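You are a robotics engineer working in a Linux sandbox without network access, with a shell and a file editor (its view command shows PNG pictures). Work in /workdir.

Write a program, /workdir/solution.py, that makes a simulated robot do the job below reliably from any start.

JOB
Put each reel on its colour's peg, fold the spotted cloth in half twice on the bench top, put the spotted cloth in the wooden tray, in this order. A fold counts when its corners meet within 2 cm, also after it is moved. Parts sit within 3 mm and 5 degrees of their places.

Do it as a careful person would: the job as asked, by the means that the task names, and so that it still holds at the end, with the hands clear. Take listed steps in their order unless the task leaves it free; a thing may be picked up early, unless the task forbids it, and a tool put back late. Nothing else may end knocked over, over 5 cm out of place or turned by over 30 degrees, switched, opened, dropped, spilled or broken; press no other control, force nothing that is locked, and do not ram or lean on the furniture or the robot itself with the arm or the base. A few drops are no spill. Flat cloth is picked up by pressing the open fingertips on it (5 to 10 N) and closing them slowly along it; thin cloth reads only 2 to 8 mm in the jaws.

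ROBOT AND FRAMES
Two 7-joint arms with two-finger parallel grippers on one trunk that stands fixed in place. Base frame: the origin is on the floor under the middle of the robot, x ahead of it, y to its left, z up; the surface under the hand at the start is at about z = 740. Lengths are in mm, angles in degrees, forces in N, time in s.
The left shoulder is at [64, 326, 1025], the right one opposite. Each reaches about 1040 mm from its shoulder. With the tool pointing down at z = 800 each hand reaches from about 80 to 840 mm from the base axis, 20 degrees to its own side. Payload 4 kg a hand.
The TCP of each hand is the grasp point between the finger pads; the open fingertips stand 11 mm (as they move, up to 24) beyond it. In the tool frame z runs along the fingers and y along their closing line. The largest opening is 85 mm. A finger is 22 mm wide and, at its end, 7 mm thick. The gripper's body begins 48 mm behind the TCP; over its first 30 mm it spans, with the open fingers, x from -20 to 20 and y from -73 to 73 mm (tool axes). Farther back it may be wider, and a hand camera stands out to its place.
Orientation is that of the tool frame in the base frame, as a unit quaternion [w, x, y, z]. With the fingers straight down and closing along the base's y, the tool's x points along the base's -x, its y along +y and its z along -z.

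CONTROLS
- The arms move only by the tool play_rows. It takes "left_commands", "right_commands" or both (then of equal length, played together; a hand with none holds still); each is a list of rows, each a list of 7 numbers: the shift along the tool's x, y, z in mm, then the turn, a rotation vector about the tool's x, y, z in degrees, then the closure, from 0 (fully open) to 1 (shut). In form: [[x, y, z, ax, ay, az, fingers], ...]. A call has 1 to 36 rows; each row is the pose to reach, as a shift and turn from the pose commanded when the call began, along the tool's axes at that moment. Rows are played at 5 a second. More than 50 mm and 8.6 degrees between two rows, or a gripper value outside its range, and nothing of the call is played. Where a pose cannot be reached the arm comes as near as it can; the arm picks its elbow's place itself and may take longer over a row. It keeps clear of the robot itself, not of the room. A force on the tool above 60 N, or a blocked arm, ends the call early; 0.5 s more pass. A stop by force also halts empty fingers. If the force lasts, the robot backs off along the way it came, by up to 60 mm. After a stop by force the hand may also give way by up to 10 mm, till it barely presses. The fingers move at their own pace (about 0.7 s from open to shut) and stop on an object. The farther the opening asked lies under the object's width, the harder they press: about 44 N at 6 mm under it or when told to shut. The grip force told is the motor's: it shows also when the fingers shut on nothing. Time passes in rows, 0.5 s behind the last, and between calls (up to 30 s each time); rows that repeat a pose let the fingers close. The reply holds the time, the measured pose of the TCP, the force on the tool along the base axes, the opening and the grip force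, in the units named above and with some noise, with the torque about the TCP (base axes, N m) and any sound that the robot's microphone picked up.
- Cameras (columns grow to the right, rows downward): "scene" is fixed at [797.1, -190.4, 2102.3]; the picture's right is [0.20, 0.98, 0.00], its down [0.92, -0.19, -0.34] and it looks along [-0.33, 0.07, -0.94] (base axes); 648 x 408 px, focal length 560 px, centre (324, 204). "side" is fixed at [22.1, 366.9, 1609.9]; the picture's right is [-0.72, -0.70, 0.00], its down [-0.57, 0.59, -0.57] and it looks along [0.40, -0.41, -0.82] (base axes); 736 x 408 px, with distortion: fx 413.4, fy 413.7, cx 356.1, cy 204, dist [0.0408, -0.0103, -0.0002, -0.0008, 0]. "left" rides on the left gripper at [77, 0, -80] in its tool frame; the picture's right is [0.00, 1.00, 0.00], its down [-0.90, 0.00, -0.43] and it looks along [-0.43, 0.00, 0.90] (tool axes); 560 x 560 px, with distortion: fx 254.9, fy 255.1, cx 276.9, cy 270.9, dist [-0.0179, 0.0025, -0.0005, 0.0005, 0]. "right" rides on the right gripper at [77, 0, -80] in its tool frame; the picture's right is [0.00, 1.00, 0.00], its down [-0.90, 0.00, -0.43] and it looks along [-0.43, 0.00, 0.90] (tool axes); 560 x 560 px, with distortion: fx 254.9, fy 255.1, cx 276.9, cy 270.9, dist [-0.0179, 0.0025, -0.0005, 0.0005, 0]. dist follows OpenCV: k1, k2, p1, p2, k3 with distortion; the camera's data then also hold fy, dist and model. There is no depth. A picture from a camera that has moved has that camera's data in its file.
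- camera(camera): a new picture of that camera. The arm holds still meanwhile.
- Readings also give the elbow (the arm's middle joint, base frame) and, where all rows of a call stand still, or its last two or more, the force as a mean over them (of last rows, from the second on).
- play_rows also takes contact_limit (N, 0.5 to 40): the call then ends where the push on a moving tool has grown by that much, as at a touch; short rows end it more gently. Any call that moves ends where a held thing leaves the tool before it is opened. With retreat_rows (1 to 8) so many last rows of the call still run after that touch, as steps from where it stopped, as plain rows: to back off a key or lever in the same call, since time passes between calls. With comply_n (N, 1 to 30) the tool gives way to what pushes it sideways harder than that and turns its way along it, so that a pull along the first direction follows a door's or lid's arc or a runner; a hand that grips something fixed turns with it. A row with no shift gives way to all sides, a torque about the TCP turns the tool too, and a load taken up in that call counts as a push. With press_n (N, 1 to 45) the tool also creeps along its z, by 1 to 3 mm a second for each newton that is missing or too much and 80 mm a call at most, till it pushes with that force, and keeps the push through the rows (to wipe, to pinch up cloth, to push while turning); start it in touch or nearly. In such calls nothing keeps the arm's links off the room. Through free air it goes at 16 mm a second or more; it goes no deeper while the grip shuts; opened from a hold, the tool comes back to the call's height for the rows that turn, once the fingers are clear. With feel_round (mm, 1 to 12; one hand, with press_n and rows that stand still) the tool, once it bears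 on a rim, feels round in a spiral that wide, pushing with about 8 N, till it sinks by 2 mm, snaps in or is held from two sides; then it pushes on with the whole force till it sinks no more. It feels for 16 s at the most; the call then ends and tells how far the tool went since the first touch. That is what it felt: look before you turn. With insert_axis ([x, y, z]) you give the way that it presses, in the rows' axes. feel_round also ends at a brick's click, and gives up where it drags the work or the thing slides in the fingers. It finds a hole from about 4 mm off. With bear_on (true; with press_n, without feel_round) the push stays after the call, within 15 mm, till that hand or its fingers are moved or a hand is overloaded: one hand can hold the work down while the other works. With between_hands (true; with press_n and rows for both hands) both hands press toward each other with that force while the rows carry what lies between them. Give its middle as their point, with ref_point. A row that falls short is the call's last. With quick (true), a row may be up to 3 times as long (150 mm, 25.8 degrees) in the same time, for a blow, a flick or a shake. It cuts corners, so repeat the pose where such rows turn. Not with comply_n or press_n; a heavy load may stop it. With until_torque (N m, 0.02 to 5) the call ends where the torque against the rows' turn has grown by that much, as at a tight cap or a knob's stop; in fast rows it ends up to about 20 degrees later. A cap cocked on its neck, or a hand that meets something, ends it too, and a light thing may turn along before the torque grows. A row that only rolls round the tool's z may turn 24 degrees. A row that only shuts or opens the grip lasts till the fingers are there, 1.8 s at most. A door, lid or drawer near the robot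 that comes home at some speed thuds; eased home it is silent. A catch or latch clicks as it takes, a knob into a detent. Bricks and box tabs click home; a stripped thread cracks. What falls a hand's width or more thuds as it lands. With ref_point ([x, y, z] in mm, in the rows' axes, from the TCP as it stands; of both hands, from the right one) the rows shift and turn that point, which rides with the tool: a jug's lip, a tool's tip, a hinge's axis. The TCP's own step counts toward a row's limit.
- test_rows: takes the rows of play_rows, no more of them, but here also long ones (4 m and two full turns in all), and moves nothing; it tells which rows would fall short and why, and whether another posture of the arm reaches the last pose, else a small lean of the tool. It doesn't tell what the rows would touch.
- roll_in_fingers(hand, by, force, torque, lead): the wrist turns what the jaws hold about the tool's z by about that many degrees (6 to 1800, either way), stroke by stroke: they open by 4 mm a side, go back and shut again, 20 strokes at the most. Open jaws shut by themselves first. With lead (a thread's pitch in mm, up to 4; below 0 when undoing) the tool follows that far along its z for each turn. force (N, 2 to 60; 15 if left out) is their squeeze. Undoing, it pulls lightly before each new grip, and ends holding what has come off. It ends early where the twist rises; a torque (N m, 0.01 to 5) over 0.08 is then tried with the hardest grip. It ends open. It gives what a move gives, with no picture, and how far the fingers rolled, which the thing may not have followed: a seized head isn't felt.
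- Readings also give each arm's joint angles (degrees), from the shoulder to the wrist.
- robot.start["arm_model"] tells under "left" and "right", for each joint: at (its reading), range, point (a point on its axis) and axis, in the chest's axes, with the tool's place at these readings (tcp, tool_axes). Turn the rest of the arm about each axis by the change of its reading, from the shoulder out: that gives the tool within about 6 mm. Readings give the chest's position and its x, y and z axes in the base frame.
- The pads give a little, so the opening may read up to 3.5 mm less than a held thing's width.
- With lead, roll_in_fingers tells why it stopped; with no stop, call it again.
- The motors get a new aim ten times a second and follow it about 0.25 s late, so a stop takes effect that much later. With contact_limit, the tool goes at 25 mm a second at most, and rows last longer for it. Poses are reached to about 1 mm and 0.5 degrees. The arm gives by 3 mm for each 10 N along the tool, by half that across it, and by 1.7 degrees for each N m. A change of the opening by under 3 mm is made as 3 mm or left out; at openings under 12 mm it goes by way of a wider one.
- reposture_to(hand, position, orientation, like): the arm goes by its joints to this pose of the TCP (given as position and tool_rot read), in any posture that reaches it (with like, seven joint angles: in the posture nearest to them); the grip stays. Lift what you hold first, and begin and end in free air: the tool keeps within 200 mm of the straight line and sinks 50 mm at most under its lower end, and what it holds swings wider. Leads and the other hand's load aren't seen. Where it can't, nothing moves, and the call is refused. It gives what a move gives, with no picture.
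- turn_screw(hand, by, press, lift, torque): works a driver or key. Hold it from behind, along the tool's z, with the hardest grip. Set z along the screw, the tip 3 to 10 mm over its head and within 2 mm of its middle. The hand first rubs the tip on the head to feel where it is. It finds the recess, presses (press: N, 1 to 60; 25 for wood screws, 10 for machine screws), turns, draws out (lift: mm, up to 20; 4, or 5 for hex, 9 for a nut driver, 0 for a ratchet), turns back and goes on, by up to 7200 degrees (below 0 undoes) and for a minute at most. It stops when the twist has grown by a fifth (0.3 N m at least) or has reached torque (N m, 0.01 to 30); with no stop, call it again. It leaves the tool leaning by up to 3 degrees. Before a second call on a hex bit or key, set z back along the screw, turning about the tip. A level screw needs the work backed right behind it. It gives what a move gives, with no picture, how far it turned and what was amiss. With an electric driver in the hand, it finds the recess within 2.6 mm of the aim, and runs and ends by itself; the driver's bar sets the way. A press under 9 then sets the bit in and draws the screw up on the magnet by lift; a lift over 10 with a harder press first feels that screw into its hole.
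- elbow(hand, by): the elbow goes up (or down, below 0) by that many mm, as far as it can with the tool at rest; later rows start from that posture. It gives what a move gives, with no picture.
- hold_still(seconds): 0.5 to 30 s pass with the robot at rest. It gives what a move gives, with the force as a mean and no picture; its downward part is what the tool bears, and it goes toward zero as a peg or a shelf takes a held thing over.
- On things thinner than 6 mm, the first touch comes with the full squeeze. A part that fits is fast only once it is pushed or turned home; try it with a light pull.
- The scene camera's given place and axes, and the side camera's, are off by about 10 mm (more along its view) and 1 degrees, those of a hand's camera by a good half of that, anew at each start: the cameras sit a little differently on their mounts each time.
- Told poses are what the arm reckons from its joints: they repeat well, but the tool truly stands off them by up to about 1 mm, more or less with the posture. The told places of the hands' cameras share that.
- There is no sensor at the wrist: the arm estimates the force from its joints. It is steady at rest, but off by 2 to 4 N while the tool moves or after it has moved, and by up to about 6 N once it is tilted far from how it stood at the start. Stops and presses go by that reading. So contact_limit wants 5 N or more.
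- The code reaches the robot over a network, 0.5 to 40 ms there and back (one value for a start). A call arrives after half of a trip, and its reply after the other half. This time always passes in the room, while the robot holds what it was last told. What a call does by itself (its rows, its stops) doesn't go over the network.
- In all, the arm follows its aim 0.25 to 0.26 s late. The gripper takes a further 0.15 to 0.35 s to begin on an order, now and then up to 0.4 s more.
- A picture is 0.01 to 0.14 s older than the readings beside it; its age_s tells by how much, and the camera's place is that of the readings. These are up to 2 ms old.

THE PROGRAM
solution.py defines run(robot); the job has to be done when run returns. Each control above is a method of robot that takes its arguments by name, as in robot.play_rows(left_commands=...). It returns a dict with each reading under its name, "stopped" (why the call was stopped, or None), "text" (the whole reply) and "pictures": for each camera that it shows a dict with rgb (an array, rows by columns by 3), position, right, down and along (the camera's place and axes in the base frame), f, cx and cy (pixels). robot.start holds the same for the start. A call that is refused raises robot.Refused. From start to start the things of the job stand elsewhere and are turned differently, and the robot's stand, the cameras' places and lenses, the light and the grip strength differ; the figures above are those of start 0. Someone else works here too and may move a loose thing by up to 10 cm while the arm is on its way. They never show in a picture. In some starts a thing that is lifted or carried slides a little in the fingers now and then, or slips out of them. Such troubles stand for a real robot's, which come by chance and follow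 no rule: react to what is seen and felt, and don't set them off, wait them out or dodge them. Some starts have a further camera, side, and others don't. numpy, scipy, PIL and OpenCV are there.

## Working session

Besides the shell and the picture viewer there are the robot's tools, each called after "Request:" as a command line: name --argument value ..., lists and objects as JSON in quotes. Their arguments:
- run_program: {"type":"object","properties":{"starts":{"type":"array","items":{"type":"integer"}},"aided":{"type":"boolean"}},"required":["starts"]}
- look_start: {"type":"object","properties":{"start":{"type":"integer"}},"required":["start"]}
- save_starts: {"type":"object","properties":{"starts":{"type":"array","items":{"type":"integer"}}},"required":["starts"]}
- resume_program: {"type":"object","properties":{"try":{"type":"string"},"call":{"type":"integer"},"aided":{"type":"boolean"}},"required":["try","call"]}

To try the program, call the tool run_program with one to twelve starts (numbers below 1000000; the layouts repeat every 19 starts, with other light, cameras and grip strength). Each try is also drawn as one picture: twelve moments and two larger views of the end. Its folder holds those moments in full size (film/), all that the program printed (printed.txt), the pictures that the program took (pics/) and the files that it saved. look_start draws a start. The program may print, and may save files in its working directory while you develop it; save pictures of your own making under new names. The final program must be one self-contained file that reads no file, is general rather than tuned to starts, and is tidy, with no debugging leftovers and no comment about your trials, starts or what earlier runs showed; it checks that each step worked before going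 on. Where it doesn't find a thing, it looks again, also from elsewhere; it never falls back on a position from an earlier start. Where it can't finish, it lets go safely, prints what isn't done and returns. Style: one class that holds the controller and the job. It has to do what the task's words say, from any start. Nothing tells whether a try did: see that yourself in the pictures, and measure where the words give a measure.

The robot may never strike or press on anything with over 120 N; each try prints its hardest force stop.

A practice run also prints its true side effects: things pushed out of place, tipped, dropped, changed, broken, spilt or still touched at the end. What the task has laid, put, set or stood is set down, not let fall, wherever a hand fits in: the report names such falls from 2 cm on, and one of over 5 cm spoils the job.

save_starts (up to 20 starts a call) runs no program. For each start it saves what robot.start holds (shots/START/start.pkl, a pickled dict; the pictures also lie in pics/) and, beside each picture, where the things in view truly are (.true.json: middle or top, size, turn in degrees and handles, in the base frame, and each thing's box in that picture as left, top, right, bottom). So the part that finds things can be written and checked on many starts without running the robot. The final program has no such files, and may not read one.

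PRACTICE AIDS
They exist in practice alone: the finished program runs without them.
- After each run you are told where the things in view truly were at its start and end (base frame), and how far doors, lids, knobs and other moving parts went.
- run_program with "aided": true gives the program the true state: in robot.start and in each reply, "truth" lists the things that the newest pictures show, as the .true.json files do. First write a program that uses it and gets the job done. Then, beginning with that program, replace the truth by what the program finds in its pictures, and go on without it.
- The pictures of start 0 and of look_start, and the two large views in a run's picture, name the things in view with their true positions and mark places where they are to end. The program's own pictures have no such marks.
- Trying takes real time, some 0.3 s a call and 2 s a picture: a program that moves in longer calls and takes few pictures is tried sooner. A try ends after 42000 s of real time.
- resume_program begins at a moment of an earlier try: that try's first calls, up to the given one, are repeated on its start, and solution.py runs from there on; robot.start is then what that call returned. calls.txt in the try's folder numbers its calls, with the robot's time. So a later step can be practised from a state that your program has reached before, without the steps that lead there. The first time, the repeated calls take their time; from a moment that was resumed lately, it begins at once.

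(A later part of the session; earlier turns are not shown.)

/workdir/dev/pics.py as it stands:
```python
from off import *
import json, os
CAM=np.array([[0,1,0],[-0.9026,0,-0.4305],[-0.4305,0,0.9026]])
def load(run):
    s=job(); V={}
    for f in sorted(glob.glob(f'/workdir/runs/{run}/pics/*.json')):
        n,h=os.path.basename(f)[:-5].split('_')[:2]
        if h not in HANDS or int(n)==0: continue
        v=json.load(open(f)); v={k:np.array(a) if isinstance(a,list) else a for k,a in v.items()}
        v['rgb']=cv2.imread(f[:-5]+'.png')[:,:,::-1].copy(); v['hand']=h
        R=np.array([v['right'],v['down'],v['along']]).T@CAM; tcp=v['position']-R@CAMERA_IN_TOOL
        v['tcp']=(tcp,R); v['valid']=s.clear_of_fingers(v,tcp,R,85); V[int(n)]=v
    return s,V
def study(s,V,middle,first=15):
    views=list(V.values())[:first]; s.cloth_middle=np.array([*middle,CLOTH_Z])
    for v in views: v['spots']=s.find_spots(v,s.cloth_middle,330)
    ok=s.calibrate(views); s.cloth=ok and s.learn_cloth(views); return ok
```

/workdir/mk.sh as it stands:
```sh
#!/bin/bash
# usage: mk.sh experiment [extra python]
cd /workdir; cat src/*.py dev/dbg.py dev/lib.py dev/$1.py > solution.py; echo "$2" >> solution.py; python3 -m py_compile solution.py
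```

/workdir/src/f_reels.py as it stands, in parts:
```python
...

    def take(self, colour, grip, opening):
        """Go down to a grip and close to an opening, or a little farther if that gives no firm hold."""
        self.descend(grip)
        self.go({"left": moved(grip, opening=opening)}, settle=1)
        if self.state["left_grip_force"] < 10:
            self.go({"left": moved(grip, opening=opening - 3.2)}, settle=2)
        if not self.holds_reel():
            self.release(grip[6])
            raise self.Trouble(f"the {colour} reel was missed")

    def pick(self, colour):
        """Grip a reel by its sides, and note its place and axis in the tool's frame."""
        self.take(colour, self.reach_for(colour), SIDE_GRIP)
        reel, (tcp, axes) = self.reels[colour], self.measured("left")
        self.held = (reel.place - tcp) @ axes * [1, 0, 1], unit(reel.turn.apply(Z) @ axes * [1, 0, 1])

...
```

```bash
cd /workdir && sed -i 's/def take(self, colour, grip, opening)/def grasp(self, colour, grip, opening)/; s/self\.take(colour/self.grasp(colour/' src/f_reels.py && grep -n "grasp" src/*.py dev/dbg.py dev/lib.py; python3 final.py; diff /tmp/final130.py solution.py; cat dev/emb2.py; cat dev/t_cover.py; cat src/g_cloth.py
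```

```text
src/f_reels.py:116:    def grasp(self, colour, grip, opening):
src/f_reels.py:128:        self.grasp(colour, self.reach_for(colour), SIDE_GRIP)
src/f_reels.py:210:        self.grasp(colour, grip, grip[6] - GRIP_PLAY)
unused set()
undefined {'goals'}
self? set() lines 1539
29a30,31
> # How much wider the fingers stand as they go down to a reel.
> GRIP_PLAY = 16.0
362a365,367
>     def grips(self, hand):
>         return self.state[hand + "_grip_force"] > 6 and self.width(hand) > 0.35
> 
758c763,764
<         return reel.fit > 0.28 and rests and pale[0] > 0.6 * max(seen[0], 900)
---
>         free = all(np.linalg.norm(reel.place - self.seat(colour)) > 24 for colour in self.seated)
>         return reel.fit > 0.28 and rests and free and pale[0] > 0.6 * max(seen[0], 900)
931,932c937,939
<     def close_lightly(self, grip, opening):
<         """Close the left hand to an opening, and a little farther if that gives no firm hold."""
---
>     def grasp(self, colour, grip, opening):
>         """Go down to a grip and close to an opening, or a little farther if that gives no firm hold."""
>         self.descend(grip)
936,942d942
< 
<     def pick(self, colour):
<         """Grip a reel, and note its place and axis in the tool's frame."""
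<         grip = self.reach_for(colour)
<         reel = self.reels[colour]
<         self.descend(grip)
<         self.close_lightly(grip, SIDE_GRIP)
944c944
<             self.release()
---
>             self.release(grip[6])
946c946,950
<         tcp, axes = self.measured("left")
---
> 
>     def pick(self, colour):
>         """Grip a reel by its sides, and note its place and axis in the tool's frame."""
>         self.grasp(colour, self.reach_for(colour), SIDE_GRIP)
>         reel, (tcp, axes) = self.reels[colour], self.measured("left")
950c954
<         return self.aim["left"][6] < 30 and self.width("left") < 33 and self.state["left_grip_force"] > 6
---
>         return self.grips("left") and self.width("left") < self.aim["left"][6] + 8
978c982
<     def release(self, opening=44):
---
>     def release(self, opening):
989a994,999
>     def put_on_bench(self, colour, target):
>         """Carry the held reel over a pose, and lower it till it touches."""
>         target = moved(target, opening=self.aim["left"][6])
>         self.carry_reel(colour, moved(target, Z * 16))
>         self.play({"left": moved(target, Z * -8)}, step=2, contact_limit=6)
> 
995,997c1005
<         target = moved(self.best_pose(choices, colour), opening=here[6])
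<         self.carry_reel(colour, moved(target, Z * 16))
<         self.play({"left": moved(target, Z * -8)}, step=2, contact_limit=6)
---
>         self.put_on_bench(colour, self.best_pose(choices, colour))
999c1007
<         self.release()
---
>         self.release(44)
1001a1010,1019
>     def any_grip(self, colour):
>         """A grip on a lying reel, by its ends or its sides, that leans away from what stands beside it."""
>         reel, choices = self.reels[colour], []
>         for turn, twist, pitch, depth in product(range(0, 360, 90), (0, -10, 10), range(-44, 34, 11), (7, 2)):
>             yaw = (bearing(reel.turn.apply(Z)) + turn + twist + 40) % 360 - 40
>             opening = GRIP_PLAY + (END_GRIP if turn % 180 else SIDE_GRIP)
>             choices.append((corner_pose(reel.place - depth * Z, yaw, pitch, opening),
>                             abs(pitch) / 12 + abs(twist) / 2 - depth))
>         return self.best_pose(choices, colour)
> 
1003,1008c1021,1027
<         """Take a lying reel by its ends, and lay it down where the fingers have room at its sides."""
<         reel = self.reels[colour]
<         yaws = (bearing(reel.turn.apply(Z)) + np.array([90, 270]) + 40) % 360 - 40
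<         grip = self.best_pose([(tip_pose(reel.place - 5 * Z, yaw, opening=54), 0) for yaw in yaws], colour)
<         choices = [(tip_pose(place - 5 * Z, 180, opening=54), np.linalg.norm(place - reel.place) / 200)
<                    for place in self.free_places(colour, BENCH_Z + REEL_RADIUS) if place[1] > self.stand.place[1] + 200]
---
>         """Take a lying reel that can't be turned upright where it is, and lay it down on a free place."""
>         reel, grip = self.reels[colour], self.any_grip(colour)
>         offset = (reel.place - grip[:3]) @ attitude(*grip[3:6])
>         choices = [(pose(place - attitude(yaw, grip[4]) @ offset, yaw, *grip[4:]),
>                     np.linalg.norm(place - reel.place) / 200 + abs(yaw - grip[3]) / 90)
>                    for place in self.free_places(colour, BENCH_Z + REEL_RADIUS) for yaw in range(0, 360, 90)
>                    if place[1] > self.stand.place[1] + 200]
1011,1017c1030,1032
<         self.descend(grip)
<         self.close_lightly(grip, END_GRIP)
<         target = moved(target, opening=self.aim["left"][6])
<         self.hover(target)
<         self.go({"left": moved(target, Z * 16)})
<         self.play({"left": moved(target, Z * -6)}, step=2, contact_limit=6)
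<         self.release(54)
---
>         self.grasp(colour, grip, grip[6] - GRIP_PLAY)
>         self.put_on_bench(colour, target)
>         self.release(grip[6])
1053,1055d1067
<         finally:
<             if self.holds_reel():
<                 self.set_down()
1130c1142
<         for _ in range(14):
---
>         for _ in range(20):
1138c1150
<                     if turns[colour] % 3 == 0 and abs(self.reels[colour].turn.apply(Z)[2]) < 0.3:
---
>                     if turns[colour] % 3 == 0 and abs(self.reels[colour].turn.apply(Z)[2]) < 0.4:
1143a1156,1157
>                 if self.grips("left"):
>                     self.set_down()
1229c1243
<         shut = [hand for hand in HANDS if self.aim[hand][6] < 30 and self.width(hand) > 0.35]
---
>         shut = [hand for hand in HANDS if self.grips(hand)]
import sys; sys.path.insert(0,'/workdir/dev')
from pics import *
run=sys.argv[1]; mid,stand,tray=map(eval,sys.argv[2:5])
s,V=load(run); study(s,V,mid); c=[np.array(a) for a in s.cloth]; c[1]=c[1][::2]
print('EMB =',dict(mount={h:np.round(m,3).tolist() for h,m in s.mount.items()},cloth=[np.round(a,1).tolist() for a in c],stand=[*stand,763],tray=[*tray,765]))
import sys; sys.path.insert(0,'/workdir/dev')
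from off import *
s=job(); s.shoulder={'left':np.array([64,326,1025.])}; s.can_reach=lambda *a,**k: True
import functools
hand_surface=functools.lru_cache(None)(hand_surface)
for stand in ((435,110),(385,160),(535,10)):
  s.stand=Part(np.array([*stand,763.3]),Rotation.identity(),0,0)
  for colour in ('blue',):
    s.seated=[c for c in COLOURS if c!=colour]; print(stand,colour,'rows: side/gap; columns: axis 0..165 for x=-60, x=-25, x=0, beyond the near end, beyond the far end')
    for name,z,gap in (('+',763.5,0),('+',763.5,8),('+',763.5,20),('-',763.5,0),('-',754.5,14),('-',754.5,30)):
        out=''
        for x in (-60,-25,0):
            for a in range(0,180,15):
                ext=20*abs(np.sin(np.radians(a)))+14.5*abs(np.cos(np.radians(a)))
                y=(25+gap+ext)*(1 if name=='+' else -1)
                s.reels={colour:Part(np.array([stand[0]+x,stand[1]+y,z]),standing_on(heading(a)),0,0)}
                c='X'
                try: s.grip_for(colour); c='.'
                except s.Trouble:
                    try: s.end_grip(colour); c='e'
                    except s.Trouble: pass
                out+=c
            out+=' '
        print(' ',name,gap,out)
    for sign in (-1,1):
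        out=''
        for y in (-30,0,30):
            for a in range(0,180,15):
                ext=20*abs(np.cos(np.radians(a)))+14.5*abs(np.sin(np.radians(a)))
                s.reels={colour:Part(np.array([stand[0]+sign*(141+ext),stand[1]+y,754.5]),standing_on(heading(a)),0,0)}
                c='X'
                try: s.grip_for(colour); c='.'
                except s.Trouble:
                    try: s.end_grip(colour); c='e'
                    except s.Trouble: pass
                out+=c
            out+=' '
        print('  end',sign,out)
    for y in (40,-40):
        out=''
        for x in (-98,-74,-49,-25,0):
            s.reels={colour:Part(np.array([stand[0]+x,stand[1]+y,769.]),Rotation.identity(),0,0)}
            try: s.grip_for(colour); out+='.'
            except s.Trouble: out+='X'
        print('  standing',y,out)
    out=''
    for x,y,z,ax in ((0,18,778,X),(0,-18,778,X),(-17,0,778,Y),(0,0,783+10,Z),(0,0,813,Z),(-25,0,815,Y),(0,22,783,Z)):
        s.reels={colour:Part(np.array([stand[0]+x,stand[1]+y,z],float),standing_on(ax) if ax is not Z else Rotation.identity(),0,0)}; c='X'
        try: s.grip_for(colour); c='.'
        except s.Trouble:
            try: s.end_grip(colour); c='e'
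            except s.Trouble: pass
        out+=c
    print('  on stand',out)

    # ------------------------------------------------------------------ handling the cloth

    def locate_tray(self):
        for offset in ((0, -600), (100, -500), (-60, -720), (250, -650)):
            middle = self.stand.place + [*offset, 0]
            self.tray = self.find_tray(self.look_down("right", middle, 400, (-90, -180)), middle)
            if self.tray:
                return
        raise self.Trouble("the tray is nowhere to be seen")

    def top_layer(self, views, z, half=330):
        """The spots in view, and the flat cloth laid so that its own spots cover them."""
        seen = max((self.find_spots(view, self.cloth_middle, half, z) for view in views), key=len)
        match = match_spots(self.cloth.spots, seen)
        if not match:
            raise self.Trouble("the cloth's spots are not recognised")
        return seen[match[3]], Cloth(*(carried(points, *match[:2]) for points in self.cloth))

    def leaning(self, hand, point, yaw):
        """The pose with the shut fingertips at a point, leaning toward the shoulder as far as the reach asks.

        The left hand always leans to its own side, to keep its wrist clear of the right arm. The right hand leans
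        back instead, since leaning to its side would roll the crease over.
        """
        least, sideways = (25, 28) if hand == "left" else (0, 0)
        poses = [tip_pose(point, yaw, max(lean - sideways, 0), -min(lean, sideways), 0) for lean in range(least, 60)]
        return next((p for p in poses if np.linalg.norm(self.stretch(hand, p)) < 700), poses[-1])

    def room_ahead(self, hand, target):
        """How far a pose has to move ahead so that the wrist just keeps clear of the shoulder."""
        x, y, z = self.stretch(hand, target)
        return np.sqrt(max(264.0 ** 2 - y * y - z * z, 0)) - x

    def touch_down(self, grips):
        self.go({hand: moved(grip, Z * 22) for hand, grip in grips.items()}, settle=1)
        self.go({hand: moved(grip, Z * 4) for hand, grip in grips.items()}, step=6)
        self.play({hand: self.here(hand) for hand in grips}, least=6, press_n=7)

    def approach(self, spots, grips, z):
        """Go above poses that go with these spots, and correct the poses by a close look."""
        self.go({hand: [self.within_reach(hand, pose(at_height(grip, CARRY_Z + 15), *grip[3:6])),
                        moved(grip, Z * 60, FULL_OPENING)] for hand, grip in grips.items()}, settle=2)
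        corrected = {}
        for hand, grip in grips.items():
            match = match_spots(spots, self.find_spots(self.snap(hand), grip, 150, z), least=6)
            place = carried(grip[:3], *match[:2]) if match else np.inf
            self.note("close", hand, place - grip[:3], match)
            if np.linalg.norm(place - grip[:3]) > 15:
                raise self.Trouble("the cloth is not where it was")
            corrected[hand] = pose(place, *grip[3:])
        return corrected

    def pinch(self, grips, drift=(0, 0, 0)):
        """Pinch the cloth up; the hands drift by so much while they shut."""
        self.touch_down(grips)
        self.play({hand: moved(self.here(hand), drift, 0) for hand in grips}, least=5, press_n=7)
        for _ in range(3):
            self.go({hand: moved(self.here(hand), Z * 2, 0) for hand in grips}, settle=3)
            if min(self.state[hand + "_grip_force"] for hand in grips) > 9:
                break
        self.check_hold(grips)

    def check_hold(self, hands):
        self.note("hold", [self.width(hand) for hand in hands])
        if min(map(self.width, hands)) < 0.35:
            raise self.Trouble("the cloth is not in the fingers")

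    def let_go(self, hand, opening, shift):
        """Open a little and draw the fingers off the crease."""
        self.go({hand: moved(self.aim[hand], opening=opening)}, settle=1)
        self.go({hand: moved(self.aim[hand], shift)}, step=11)
        self.go({hand: self.within_reach(hand, moved(self.aim[hand], Z * 80))})

    def set_down(self):
        """Lower whatever the hands hold, open them and take them up."""
        shut = [hand for hand in HANDS if self.grips(hand)]
        if shut:
            drop = min(self.here(hand)[2] for hand in shut) - BENCH_Z - 45
            self.play({hand: moved(self.here(hand), -Z * max(drop, 0)) for hand in shut}, step=10, contact_limit=10)
            self.play({hand: moved(self.here(hand), opening=self.width(hand) + 20) for hand in shut}, settle=1)
        for hand in HANDS:
            here = self.here(hand)
            if here[2] < CARRY_Z or hand in shut:
                back = moved(here, -40 * attitude(*here[3:6])[:, 2])
                self.play({hand: [back, self.within_reach(hand, moved(back, Z * 80))]}, step=15)

    # ------------------------------------------------------------------ the first fold

    def carry_ridge(self, way, half, **options):
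        """Carry the cloth's middle line, held at both ends, through (middle, yaw) pairs."""
        self.go({hand: [self.leaning(hand, point - SIDE[hand] * half * heading(yaw), yaw) for point, yaw in way]
                 for hand in HANDS}, **options)
        self.note("ridge")
        self.check_hold(HANDS)

    def pinch_middle_line(self):
        spots, cloth = self.top_layer(self.look_down("right", self.cloth_middle, 330, (-110, -20)), CLOTH_Z)
        middle, ahead = at_height(cloth.corners.mean(0), BENCH_Z), unit(cloth.corners[3] - cloth.corners[0])
        self.cloth_middle = middle
        self.note("spread", np.ptp(spots @ across(ahead)))
        if np.ptp(spots @ across(ahead)) < 210:
            raise self.Trouble("the cloth does not lie open")
        middle = middle - RIDGE_ASIDE * across(ahead)
        ends = [edge_point(cloth.outline, middle, way) - RIDGE_INSET * way for way in (-ahead, ahead)]
        grips = {hand: tip_pose(end, bearing(ahead), opening=RIDGE_OPENING) for hand, end in zip(HANDS, ends)}
        self.pinch(self.approach(cloth.spots, grips, CLOTH_Z))

    def fold_once(self):
        """Lift the cloth by the ends of its middle line and lay it down, the crease on the left.

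        The left hand keeps hold of the crease's near end, whose place on the bench is given.
        """
        near, far = (at_height(self.here(hand), BENCH_Z) for hand in HANDS)
        middle, half, yaw = (near + far) / 2, np.linalg.norm(far - near) / 2, bearing(far - near)
        length, top = FIRST_LAY[0][-1], FIRST_LAY[1][0]
        end = np.array([max(self.stand.place[0] - 15, 490), self.board_edge() - 65, BENCH_Z])
        start = end - length * Y
        self.carry_ridge([(middle + Z * z, yaw) for z in (40, top)], half, step=18)
        self.carry_ridge([(middle + (start - middle) * t + Z * (top + 12 * min(1, 3 * t)), yaw * (1 - t))
                          for t in np.linspace(0.2, 1, 5)], half, step=25, settle=3)
        self.carry_ridge([(start + Y * d + Z * np.interp(d, *FIRST_LAY), 0) for d in np.linspace(0, length, 22)],
                         half, step=30)
        self.let_go("right", 16, Z * 32 + Y * 15)
        held = self.slide_strip(end - half * X)
        self.cloth_middle = held + [half, -PACKET_HALF[1], 0]
        _, top = self.top_layer(self.look_down("right", self.cloth_middle, 260, (-100,)), LAYER_Z[1], 220)
        # The lower corners lie where the top ones would, mirrored in the crease, whose far end is less well known.
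        gaps = (top.corners[[0, 3], 1] + top.corners[[1, 2], 1]) - 2 * (held[1] + RIDGE_OPENING / 2)
        self.note("fold1", gaps)
        if np.abs(gaps / [1, 2]).max() > WORST_GAP:
            raise self.Trouble("the corners of the first fold do not meet")
        return held

    def slide_strip(self, held):
        """Press on the strip and slide it ahead till the right arm has room at its near hem. Gives the held end."""
        needs = [self.room_ahead("right", clamp_pose(held + point - 8 * Y)) for point in CLAMP_WAY]
        shift = max(490 - held[0], *needs) * X
        self.touch_down({"right": corner_pose(held + STRIP_PRESS, 0, 12, 70)})
        self.go({"left": self.leaning("left", held + shift + 11 * Z, 0), "right": moved(self.here("right"), shift)},
                step=16)
        self.go({"right": moved(self.here("right"), Z * 60)}, step=20)
        self.check_hold(["left"])
        return held + shift

    # ------------------------------------------------------------------ the second fold

    def tent_corner(self, held):
        """Where the corners lie that end the raised hem."""
        for shift in (0, 30, 60):
            view = self.look_from("right", pose(held + [20 + shift, -200, 130 + shift], -100, -22, 15))
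            spots = self.find_spots(view, held + [40, -90, 0], 130, LAYER_Z[1])
            self.note("tent", view, held)
            if len(spots):
                outline = self.outline(view, spots, LAYER_Z[1], 65)
                corner = self.corner_of(outline, held + TENT_CORNER, np.array([X, Y]))
                if corner is not None and np.linalg.norm(corner - held - TENT_CORNER) < 35:
                    return at_height(corner, BENCH_Z)
        return held + TENT_CORNER

    def clamp_hem(self, held):
        """Raise the near hem by the held end of the crease, run a finger under it to the corners, and clamp both.

        Gives the clamp's place on the bench.
        """
        tent = [tip_pose(held + t * np.array([0, -5, TENT_HEIGHT]), 0, 0, -45 * t, 0) for t in (0.3, 0.6, 1)]
        self.go({"left": tent}, step=15, settle=3)
        self.check_hold(["left"])
        for attempts_left in (2, 1, 0):
            shift = self.tent_corner(held) - held - TENT_CORNER
            self.note("shift", held, shift)
            points = [held + point + shift * share for point, share in zip(CLAMP_WAY, (0.5, 0.5, 0.5, 1))]
            way = [clamp_pose(point) for point in points]
            self.go({"right": way[:2]}, settle=2)
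            self.go({"right": way[2]}, step=11, settle=1)
            self.go({"right": way[3]}, step=11, settle=1)
            self.go({"right": clamp_pose(points[3] + [2, -2, 3], opening=0)}, least=6, settle=4)
            self.note("clamped")
            if self.width("right") > TWO_LAYERS or not attempts_left:
                break
            self.go({"right": way[3]}, least=3, settle=2)
            self.go({"right": [clamp_pose(points[3] - 55 * X), moved(way[0], Z * 50)]}, step=11)
        self.check_hold(HANDS)
        return at_height(points[3], BENCH_Z)

    def hem_poses(self, point, slope, yaw=0.0, opening=0):
        """Both hands' poses that hold the hem, the clamp's tips at a point, the cloth sloping down toward a yaw."""
        crease = point + HEM_SPAN * across(heading(yaw)) - HEM_BACK * attitude(yaw, 90 - slope)[:, 2]
        pitch, roll, skew = (np.interp(point[2] - BENCH_Z, (14, 70, 125), angles) for angles in HEM_ANGLES)
        return {"left": tip_pose(crease, yaw, pitch, roll, opening),
                "right": tip_pose(point, yaw - 90, skew, 90 - slope, opening)}

    def hem_paths(self, origin, way, yaw=0.0):
        poses = [self.hem_poses(origin + heading(yaw) * ahead + Z * height, slope, yaw) for ahead, height, slope in way]
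        return {hand: np.array([pair[hand] for pair in poses]) for hand in HANDS}

    def carry_hem(self, origin, way, yaw=0.0, **options):
        self.go(self.hem_paths(origin, way, yaw), **options)
        self.check_hold(HANDS)

    def lift_hem(self, origin):
        """Lift the hem till the strip hangs. On the way the clamp leans as its wrist needs it to."""
        for lean in (-25, -35, -45, -12, 0, 15):
            paths = self.hem_paths(origin, HEM_LIFT)
            paths["right"][:-1, 4] += lean
            if self.can_reach(paths, 20, 7):
                break
        self.note("lean2", lean)
        self.go(paths, step=20)
        self.check_hold(HANDS)

    def fold_again(self, held):
        """Hang the strip from its near hem, lay its lower half down, and bring the hem back onto the other one."""
        self.lift_hem(self.clamp_hem(held))
        start = np.array([max(self.stand.place[0] - 110, 400), self.board_edge() - 230, BENCH_Z])
        start += X * max(0, self.room_ahead("right", self.hem_poses(start + [60, -10, 40], 52, HEM_LEAD)["right"]))
        self.carry_hem(start, [(0, 292, 70)], step=25, settle=4)
        self.note("hang", start)
        self.carry_hem(start, SECOND_DRAG, step=25, settle=2)
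        self.cloth_middle = start + [130, 50, 0]
        _, lower = self.top_layer([self.snap("right")], LAYER_Z[1], 100)
        self.note("drag", start, lower)
        yaw = bearing(lower.corners[2] - lower.corners[3]) - 90 + HEM_LEAD
        axes = np.array([heading(yaw), across(heading(yaw))])
        goal = at_height(lower.corners[3], BENCH_Z) + (CORNER_GOAL - CLAMPED_CORNER) @ axes
        self.carry_hem(goal, SECOND_LAY[:2], yaw, step=18)
        self.carry_hem(goal, SECOND_LAY[2:], yaw, step=10, settle=2)
        self.cloth_middle = goal + [70, 45, 0]
        slope, opening, back, up = RELEASE
        self.go(self.hem_poses(goal + Z * 14, slope, yaw))
        self.go(self.hem_poses(goal + Z * 16, slope, yaw, opening), settle=1)
        self.go({"left": moved(self.aim["left"], -45 * attitude(*self.aim["left"][3:6])[:, 2]),
                 "right": moved(self.aim["right"], [-back, 0, up])}, step=10)
        self.go({hand: moved(self.aim[hand], [10, SIDE[hand] * 30, 100]) for hand in HANDS})
        self.park("left")
        gap = flat(self.look_at_packet().corner - lower.corners[3])
        self.note("gap", gap)
        if np.linalg.norm(gap) > WORST_GAP:
            raise self.Trouble("the corners of the second fold do not meet")

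    # ------------------------------------------------------------------ into the tray

    def look_at_packet(self):
        """Find the twice folded cloth by the spots of its top quarter."""
        spots, top = self.top_layer(self.look_down("right", self.cloth_middle, 240, (-90, -180)), LAYER_Z[2], 240)
        ahead = heading(bearing(top.corners[2] - top.corners[1]) + CREASE_SKEW)
        axes = np.array([ahead, across(ahead)])
        tip = at_height(top.corners.mean(0), BENCH_Z) - TIP_ROUNDING @ axes
        self.cloth_middle = tip - PACKET_HALF @ axes
        self.note("packet", spots, ahead)
        return Packet(spots, tip, ahead, top.corners[1])

    def slide_packet(self, packet, middle, inward):
        """Press on the packet, turn its crease to face inward and slide it to a place. Its layers move as one."""
        start = tip_pose(at_height(self.cloth_middle, middle[2] + 5), bearing(packet.ahead) - 90, opening=76)
        self.touch_down(self.approach(packet.spots, {"right": start}, LAYER_Z[2]))
        start = self.here("right")
        end = pose(at_height(middle, start[2]), bearing(inward) - 90, opening=76)
        stop = self.play({"right": [pose((start[:3] + end[:3]) / 2, *end[3:]), end]}, step=12, turn=5, press_n=7)
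        self.go({"right": moved(self.here("right"), Z * 40)}, step=15)
        self.cloth_middle = at_height(self.here("right"), BENCH_Z)
        if stop:
            raise self.Trouble(f"the cloth does not slide ({stop})")

    def tip_grip(self, tip, ahead):
        """The left hand's pose that pinches the packet's folded tip; it leans outward as far as the reach allows."""
        outward = unit(ahead + across(ahead))
        middle = tip + (TIP_OPENING / 2 - TIP_DEPTH) * outward + 3 * Z
        poses = [tip_pose(middle, bearing(outward) + 270, 0, roll, TIP_OPENING) for roll in range(-7, 1)]
        return next((p for p in poses if np.linalg.norm(self.stretch("left", p)) < 712), poses[-1])

    def packet_station(self, inward):
        """Where the packet is taken up: on the bench, in line with the tray, and in both hands' reach."""
        y = self.board_edge() - 125
        x = self.tray.place[0] + (y - self.tray.place[1]) * inward[0] / inward[1]
        least = np.array([max(self.bench_edge() + PACKET_HALF[1] - 5, 350), y + 25, BENCH_Z])
        tip = PACKET_HALF @ np.array([inward, across(inward)])
        for station in np.linspace([max(x, self.bench_edge() + 110, 350), y, BENCH_Z], least, 20):
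            if np.linalg.norm(self.stretch("left", self.tip_grip(station + tip, inward))) < 695:
                break
        return station

    def clamp_packet(self, packet):
        """Raise the packet by its folded tip, clamp all its layers at the last crease, and let the tip go."""
        spots, tip, ahead, _ = packet
        grip, outward = self.tip_grip(tip, ahead), unit(ahead + across(ahead))
        pinched = tip - TIP_DEPTH * outward
        self.park("right")
        self.pinch(self.approach(spots, {"left": grip}, LAYER_Z[2]), -outward * TIP_OPENING / 2)
        self.go({"left": tip_pose(pinched + TIP_HEIGHT * Z, grip[3], 18, 5, 0)}, step=12, settle=2)
        self.check_hold(["left"])
        self.locate_tray()
        nose, angles = tip - PACKET_HALF[1] * across(ahead) + 12 * Z, NOSE_ATTITUDE + [bearing(ahead), 0, 0]
        way = [clamp_pose(nose + out * ahead + up * Z, angles, NOSE_OPENING) for out, up in NOSE_WAY]
        self.go({"right": way[:2]}, settle=2)
        self.note("snap", ahead)
        self.go({"right": way[2]}, step=11, settle=1)
        self.note("snap", ahead)
        self.go({"right": clamp_pose(nose + NOSE_WAY[2][0] * ahead + 4 * Z, angles, 0)}, least=7, settle=4)
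        self.note("nose", ahead)
        if FOUR_LAYERS[0] < self.width("right") < FOUR_LAYERS[1]:
            self.go({"left": tip_pose(pinched + 48 * Z, grip[3], 18, 0, 0)}, step=10)
            self.let_go("left", 24, 40 * Z + 10 * outward)
            self.park("left")
            return
        self.go({"right": way[2]}, least=4, settle=2)
        self.go({"right": way[1::-1]}, step=15)
        self.go({"left": tip_pose(tip + 14 * Z, grip[3], 0, -15, 0)}, step=10)
        self.let_go("left", 24, 30 * Z + 20 * outward)
        raise self.Trouble("the clamp did not take the cloth's crease cleanly")

    def trail_packet(self):
        """Trail the packet behind the clamp, over the rim, into the tray."""
        inward = self.tray.turn.apply(-Y)
        goal = at_height(self.tray.place, BENCH_Z) + NOSE_IN_TRAY @ np.array([inward, across(inward)])
        point, axes = self.measured("right")
        start = at_height(point + FINGER_REACH[1][0] * axes[:, 2], BENCH_Z)
        length, yaw = (goal - start) @ inward, bearing(inward) - 90
        way = []
        for left in np.linspace(length - 20, 0, 20):
            aside = (start - goal + length * inward) * np.interp(left, (200, length), (0, 1))
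            roll = np.interp(left, (0, 110), (NOSE_ROLL, NOSE_ATTITUDE[2]))
            way.append(tip_pose(goal - left * inward + aside + Z * np.interp(left, *OVER_RIM), yaw, 0, roll, 0))
        for part in (way[:8], way[8:15], way[15:]):
            self.go({"right": part}, step=18)
            self.note("trail", inward)
            self.cloth_middle = at_height(self.here("right"), BENCH_Z) - PACKET_HALF[0] * inward
            self.check_hold(["right"])
        self.let_go("right", 22, 34 * Z + 26 * inward)

    def lay_in_tray(self):
        for _ in range(8):
            try:
                self.park("left")
                self.locate_tray()
                packet, inward = self.look_at_packet(), self.tray.turn.apply(-Y)
                offset = self.tray.turn.inv().apply(self.cloth_middle - self.tray.place)[:2]
                self.note("local", offset)
                if np.abs(offset).max() < 30:
                    return
                station = self.packet_station(inward)
                if np.abs(offset).max() < 90:
                    self.slide_packet(packet, at_height(self.tray.place + 6 * inward, TRAY_FLOOR_Z), inward)
                elif np.linalg.norm(station - self.cloth_middle) > 20 or packet.ahead @ inward < 0.99:
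                    self.slide_packet(packet, station, inward)
                else:
                    self.clamp_packet(packet)
                    self.trail_packet()
            except self.Trouble as trouble:
                print(f"Trying again: {trouble}.")
                self.set_down()
        raise self.Trouble("the cloth is not in the tray")
```

```bash
cd /workdir && ls runs | tail -14; cat runs/130_start197/printed.txt; sed -n 60,200p runs/130_start197/calls.txt | cut -c1-170
```

```text
129_start195
129_start199
130_start192
130_start194
130_start196
130_start197
130_start198
130_start201
130_start202
130_start203
130_start205
130_start206
130_start207
130_start208
Trying again: the black reel slipped out of the fingers.
Trying again: no room for the hand.
Trying again: the green reel slipped out of the fingers.
Trying again: no room for the hand.
Trying again: no room for the hand.
Trying again: no room for the hand.
Trying again: no room for the hand.
Trying again: no room for the hand.
Trying again: no room for the hand.
Trying again: no room for the hand.
Trying again: no room for the hand.
Trying again: no room for the hand.
Trying again: no room for the hand.
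Trying again: no room for the hand.
Stopped: not all reels are on their pegs. Not done: the reels on their pegs, the cloth folded twice, the cloth in the tray.
60 66.0 s camera
61 67.0 s test_rows
62 69.0 s play_rows
63 69.0 s camera
64 69.0 s test_rows
65 72.5 s play_rows
66 72.5 s camera
67 72.6 s test_rows
68 76.1 s play_rows
69 76.1 s camera
70 78.2 s test_rows
71 79.3 s play_rows
72 79.3 s camera
73 79.3 s test_rows
74 82.9 s play_rows
75 82.9 s camera
76 82.9 s test_rows
77 86.4 s play_rows
78 86.4 s camera
79 91.3 s test_rows
80 92.4 s play_rows
81 93.5 s play_rows
82 93.5 s camera
83 94.7 s play_rows
84 96.9 s play_rows
85 97.8 s play_rows
86 97.8 s test_rows
87 99.2 s play_rows
88 99.9 s play_rows
89 99.9 s test_rows
90 101.7 s play_rows
91 101.7 s camera
92 101.7 s test_rows
93 105.2 s play_rows
94 105.2 s camera
95 105.3 s test_rows
96 108.8 s play_rows
97 108.8 s camera
98 112.4 s test_rows
99 115.7 s play_rows
100 116.9 s play_rows
101 116.9 s camera
102 118.0 s play_rows
103 120.3 s play_rows
104 121.8 s play_rows
105 121.8 s test_rows
106 124.8 s play_rows
107 125.7 s play_rows
108 128.3 s play_rows
109 129.1 s play_rows
110 130.0 s play_rows
111 131.2 s play_rows
112 131.9 s play_rows
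113 132.8 s play_rows
114 136.6 s play_rows
115 137.9 s play_rows
116 139.1 s play_rows
117 139.2 s test_rows
118 139.9 s play_rows
119 141.7 s play_rows
120 142.8 s play_rows
121 142.8 s camera
122 144.0 s play_rows
123 146.2 s play_rows
124 147.1 s play_rows
125 147.2 s test_rows
126 150.8 s play_rows
127 151.7 s play_rows
128 156.7 s play_rows
129 158.0 s play_rows
130 159.3 s play_rows
131 159.4 s test_rows
132 160.1 s play_rows
133 163.2 s play_rows
134 164.3 s play_rows
135 164.4 s camera
136 165.6 s play_rows
137 167.8 s play_rows
138 169.2 s play_rows
139 169.3 s test_rows
140 173.0 s play_rows
141 175.6 s play_rows
142 176.9 s play_rows
143 178.0 s play_rows
144 178.1 s test_rows
145 178.8 s play_rows
146 181.9 s play_rows
147 183.0 s play_rows
148 183.1 s camera
149 184.8 s play_rows
150 187.0 s play_rows
151 188.4 s play_rows
152 188.5 s test_rows
153 192.9 s play_rows
154 194.1 s play_rows
155 195.4 s play_rows
156 196.7 s play_rows
157 197.4 s play_rows
158 197.5 s test_rows
159 200.4 s play_rows
160 200.4 s camera
161 200.4 s test_rows
162 203.9 s play_rows
163 204.0 s camera
164 204.0 s test_rows
165 207.5 s play_rows
166 207.5 s camera
167 210.5 s test_rows
168 214.0 s play_rows
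169 215.1 s play_rows
170 215.2 s camera
171 216.3 s play_rows
172 218.6 s play_rows
173 219.5 s play_rows
174 219.5 s test_rows
175 222.4 s play_rows
176 223.1 s play_rows
177 223.1 s test_rows
178 226.6 s play_rows
179 226.7 s camera
180 226.7 s test_rows
181 230.2 s play_rows
182 230.2 s camera
183 230.3 s test_rows
184 233.8 s play_rows
185 233.8 s camera
186 236.6 s test_rows
187 239.9 s play_rows
188 241.1 s play_rows
189 241.1 s camera
190 242.3 s play_rows
191 244.5 s play_rows
192 245.9 s play_rows
193 245.9 s test_rows
194 249.7 s play_rows
195 250.7 s play_rows
196 255.7 s play_rows
197 257.0 s play_rows
198 258.1 s play_rows
199 258.9 s play_rows
200 258.9 s test_rows
```

```bash
cd /workdir && sed -n 200,225p runs/130_start197/calls.txt; python3 dev/emb2.py 130_start197 489,-204 435,110 470,-455 > /tmp/emb; ./mk.sh x_w "REELS=1; HALT=0; RES='''s.put_reels()'''" && cat /tmp/emb >> solution.py; python3 -m py_compile solution.py; grep -n "def restore" -A14 dev/lib.py dev/dbg.py | cut -c1-220
```

```text
200 258.9 s test_rows
201 262.4 s play_rows
202 262.4 s camera
203 262.4 s test_rows
204 266.0 s play_rows
205 266.0 s camera
206 266.0 s test_rows
207 269.5 s play_rows
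208 269.6 s camera
209 271.6 s test_rows
210 274.5 s play_rows
211 275.6 s play_rows
212 275.6 s camera
213 276.8 s play_rows
214 279.0 s play_rows
215 280.0 s play_rows
216 280.0 s test_rows
217 282.3 s play_rows
218 283.3 s play_rows
219 288.2 s play_rows
220 289.4 s play_rows
221 290.7 s play_rows
222 290.7 s test_rows
223 291.4 s play_rows
224 293.7 s play_rows
225 294.9 s play_rows
dev/lib.py:34:def restore(s):
dev/lib.py-35-    s.mount = {h: np.array(m) for h, m in EMB['mount'].items()}; s.cloth = Cloth(*map(np.array, EMB['cloth'])); s.reels = {}
dev/lib.py-36-    s.stand = Part(np.array(EMB['stand']), Rotation.identity(), 0, 0); s.tray = Part(np.array(EMB['tray']), Rotation.identity(), 0, 0)
dev/lib.py-37-    s.take(s.robot.camera(camera='scene')); s.cloth_middle = np.array(s.T['spotted cloth']['centre'])
dev/lib.py-38-def crease_gap(s, view, z=None):
dev/lib.py-39-    "silhouette's crease-end corner minus the top half's crease end, in the packet's axes (outward along the strip, toward crease one)"
dev/lib.py-40-    z = z or LAYER_Z[2]
dev/lib.py-41-    spots, top = s.top_layer([view], z, 240)
dev/lib.py-42-    ahead = unit(flat(top.corners[2] - top.corners[1])); side = unit(flat(top.corners[0] - top.corners[1]))
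dev/lib.py-43-    m = (top.corners[0] + top.corners[1]) / 2
dev/lib.py-44-    O = s.outline(view, spots, z - 2, 70)
dev/lib.py-45-    e = edge_point(O, at_height(m + 30 * ahead - 20 * side, z - 2), -ahead)
dev/lib.py-46-    return float((e - m) @ -ahead)
```

Request:
resume_program --try "130_start197" --call 225 --aided true

```text
start 197: the program ran to its end; ended at 435 s after 106 calls; force stops 0; side effects: none; picture: runs/131_start197/film.png
truly, at the start (base frame, mm): red waxed thread reel middle [440.0, 265.0, 754.0], turned -6.0 degrees; yellow waxed thread reel middle [528.0, 189.0, 769.0], turned -165.0 degrees; blue waxed thread reel middle [279.0, 239.0, 760.0], turned 156.0 degrees; green waxed thread reel middle [381.0, 263.0, 754.0], turned 176.0 degrees; black waxed thread reel middle [426.0, 162.0, 769.0], turned 82.0 degrees; spotted cloth middle [489.0, -204.0, 744.0], its own corners [[398.0, 21.0, 741.0], [292.0, -326.0, 742.0], [571.0, -411.0, 746.0], [681.0, -77.0, 742.0]], 100% lying open; bench top top [635.0, -205.0, 740.0], turned -90.0 degrees; sewing tray top [470.0, -455.0, 745.0], turned -87.0 degrees; reel board middle [435.0, 150.0, 747.0], turned -90.0 degrees; reel stand middle [435.0, 110.0, 771.0], turned -90.0 degrees; wooden tray middle [470.0, -455.0, 752.0], turned -87.0 degrees
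truly, at the end (base frame, mm): red waxed thread reel middle [337.0, 110.0, 783.0], turned -54.0 degrees; yellow waxed thread reel middle [386.0, 110.0, 783.0], turned 155.0 degrees; blue waxed thread reel middle [435.0, 110.0, 783.0], turned 155.0 degrees; green waxed thread reel middle [484.0, 110.0, 783.0], turned 146.0 degrees; black waxed thread reel middle [534.0, 110.0, 783.0], turned 124.0 degrees; spotted cloth middle [489.0, -204.0, 744.0], its own corners [[398.0, 21.0, 741.0], [292.0, -326.0, 742.0], [571.0, -411.0, 746.0], [681.0, -77.0, 742.0]], 100% lying open; bench top top [635.0, -205.0, 740.0], turned -90.0 degrees; sewing tray top [470.0, -455.0, 745.0], turned -87.0 degrees; reel stand middle [435.0, 110.0, 771.0], turned -90.0 degrees; reel board middle [435.0, 150.0, 747.0], turned -90.0 degrees; wooden tray middle [470.0, -455.0, 752.0], turned -87.0 degrees; teal t-shirt middle [629.0, -696.0, 772.0], its own corners (two of the hem, then the upper outer ends) [[541.0, -704.0, 742.0], [614.0, -691.0, 741.0], [674.0, -794.0, 741.0], [570.0, -620.0, 741.0]], the middle of its top edge [716.0, -719.0, 742.0], 21% lying open
Trying again: no room for the hand @put_reel>pick>reach_for>grip_for>best_pose.
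Ablack Trying again: no room for the hand @put_reel>pick>reach_for>grip_for>best_pose.
wmin 0
```

```bash
cd /workdir && python3 final.py && cp solution.py /tmp/final132.py
```

```text
unused set()
undefined {'goals'}
self? set() lines 1539
```

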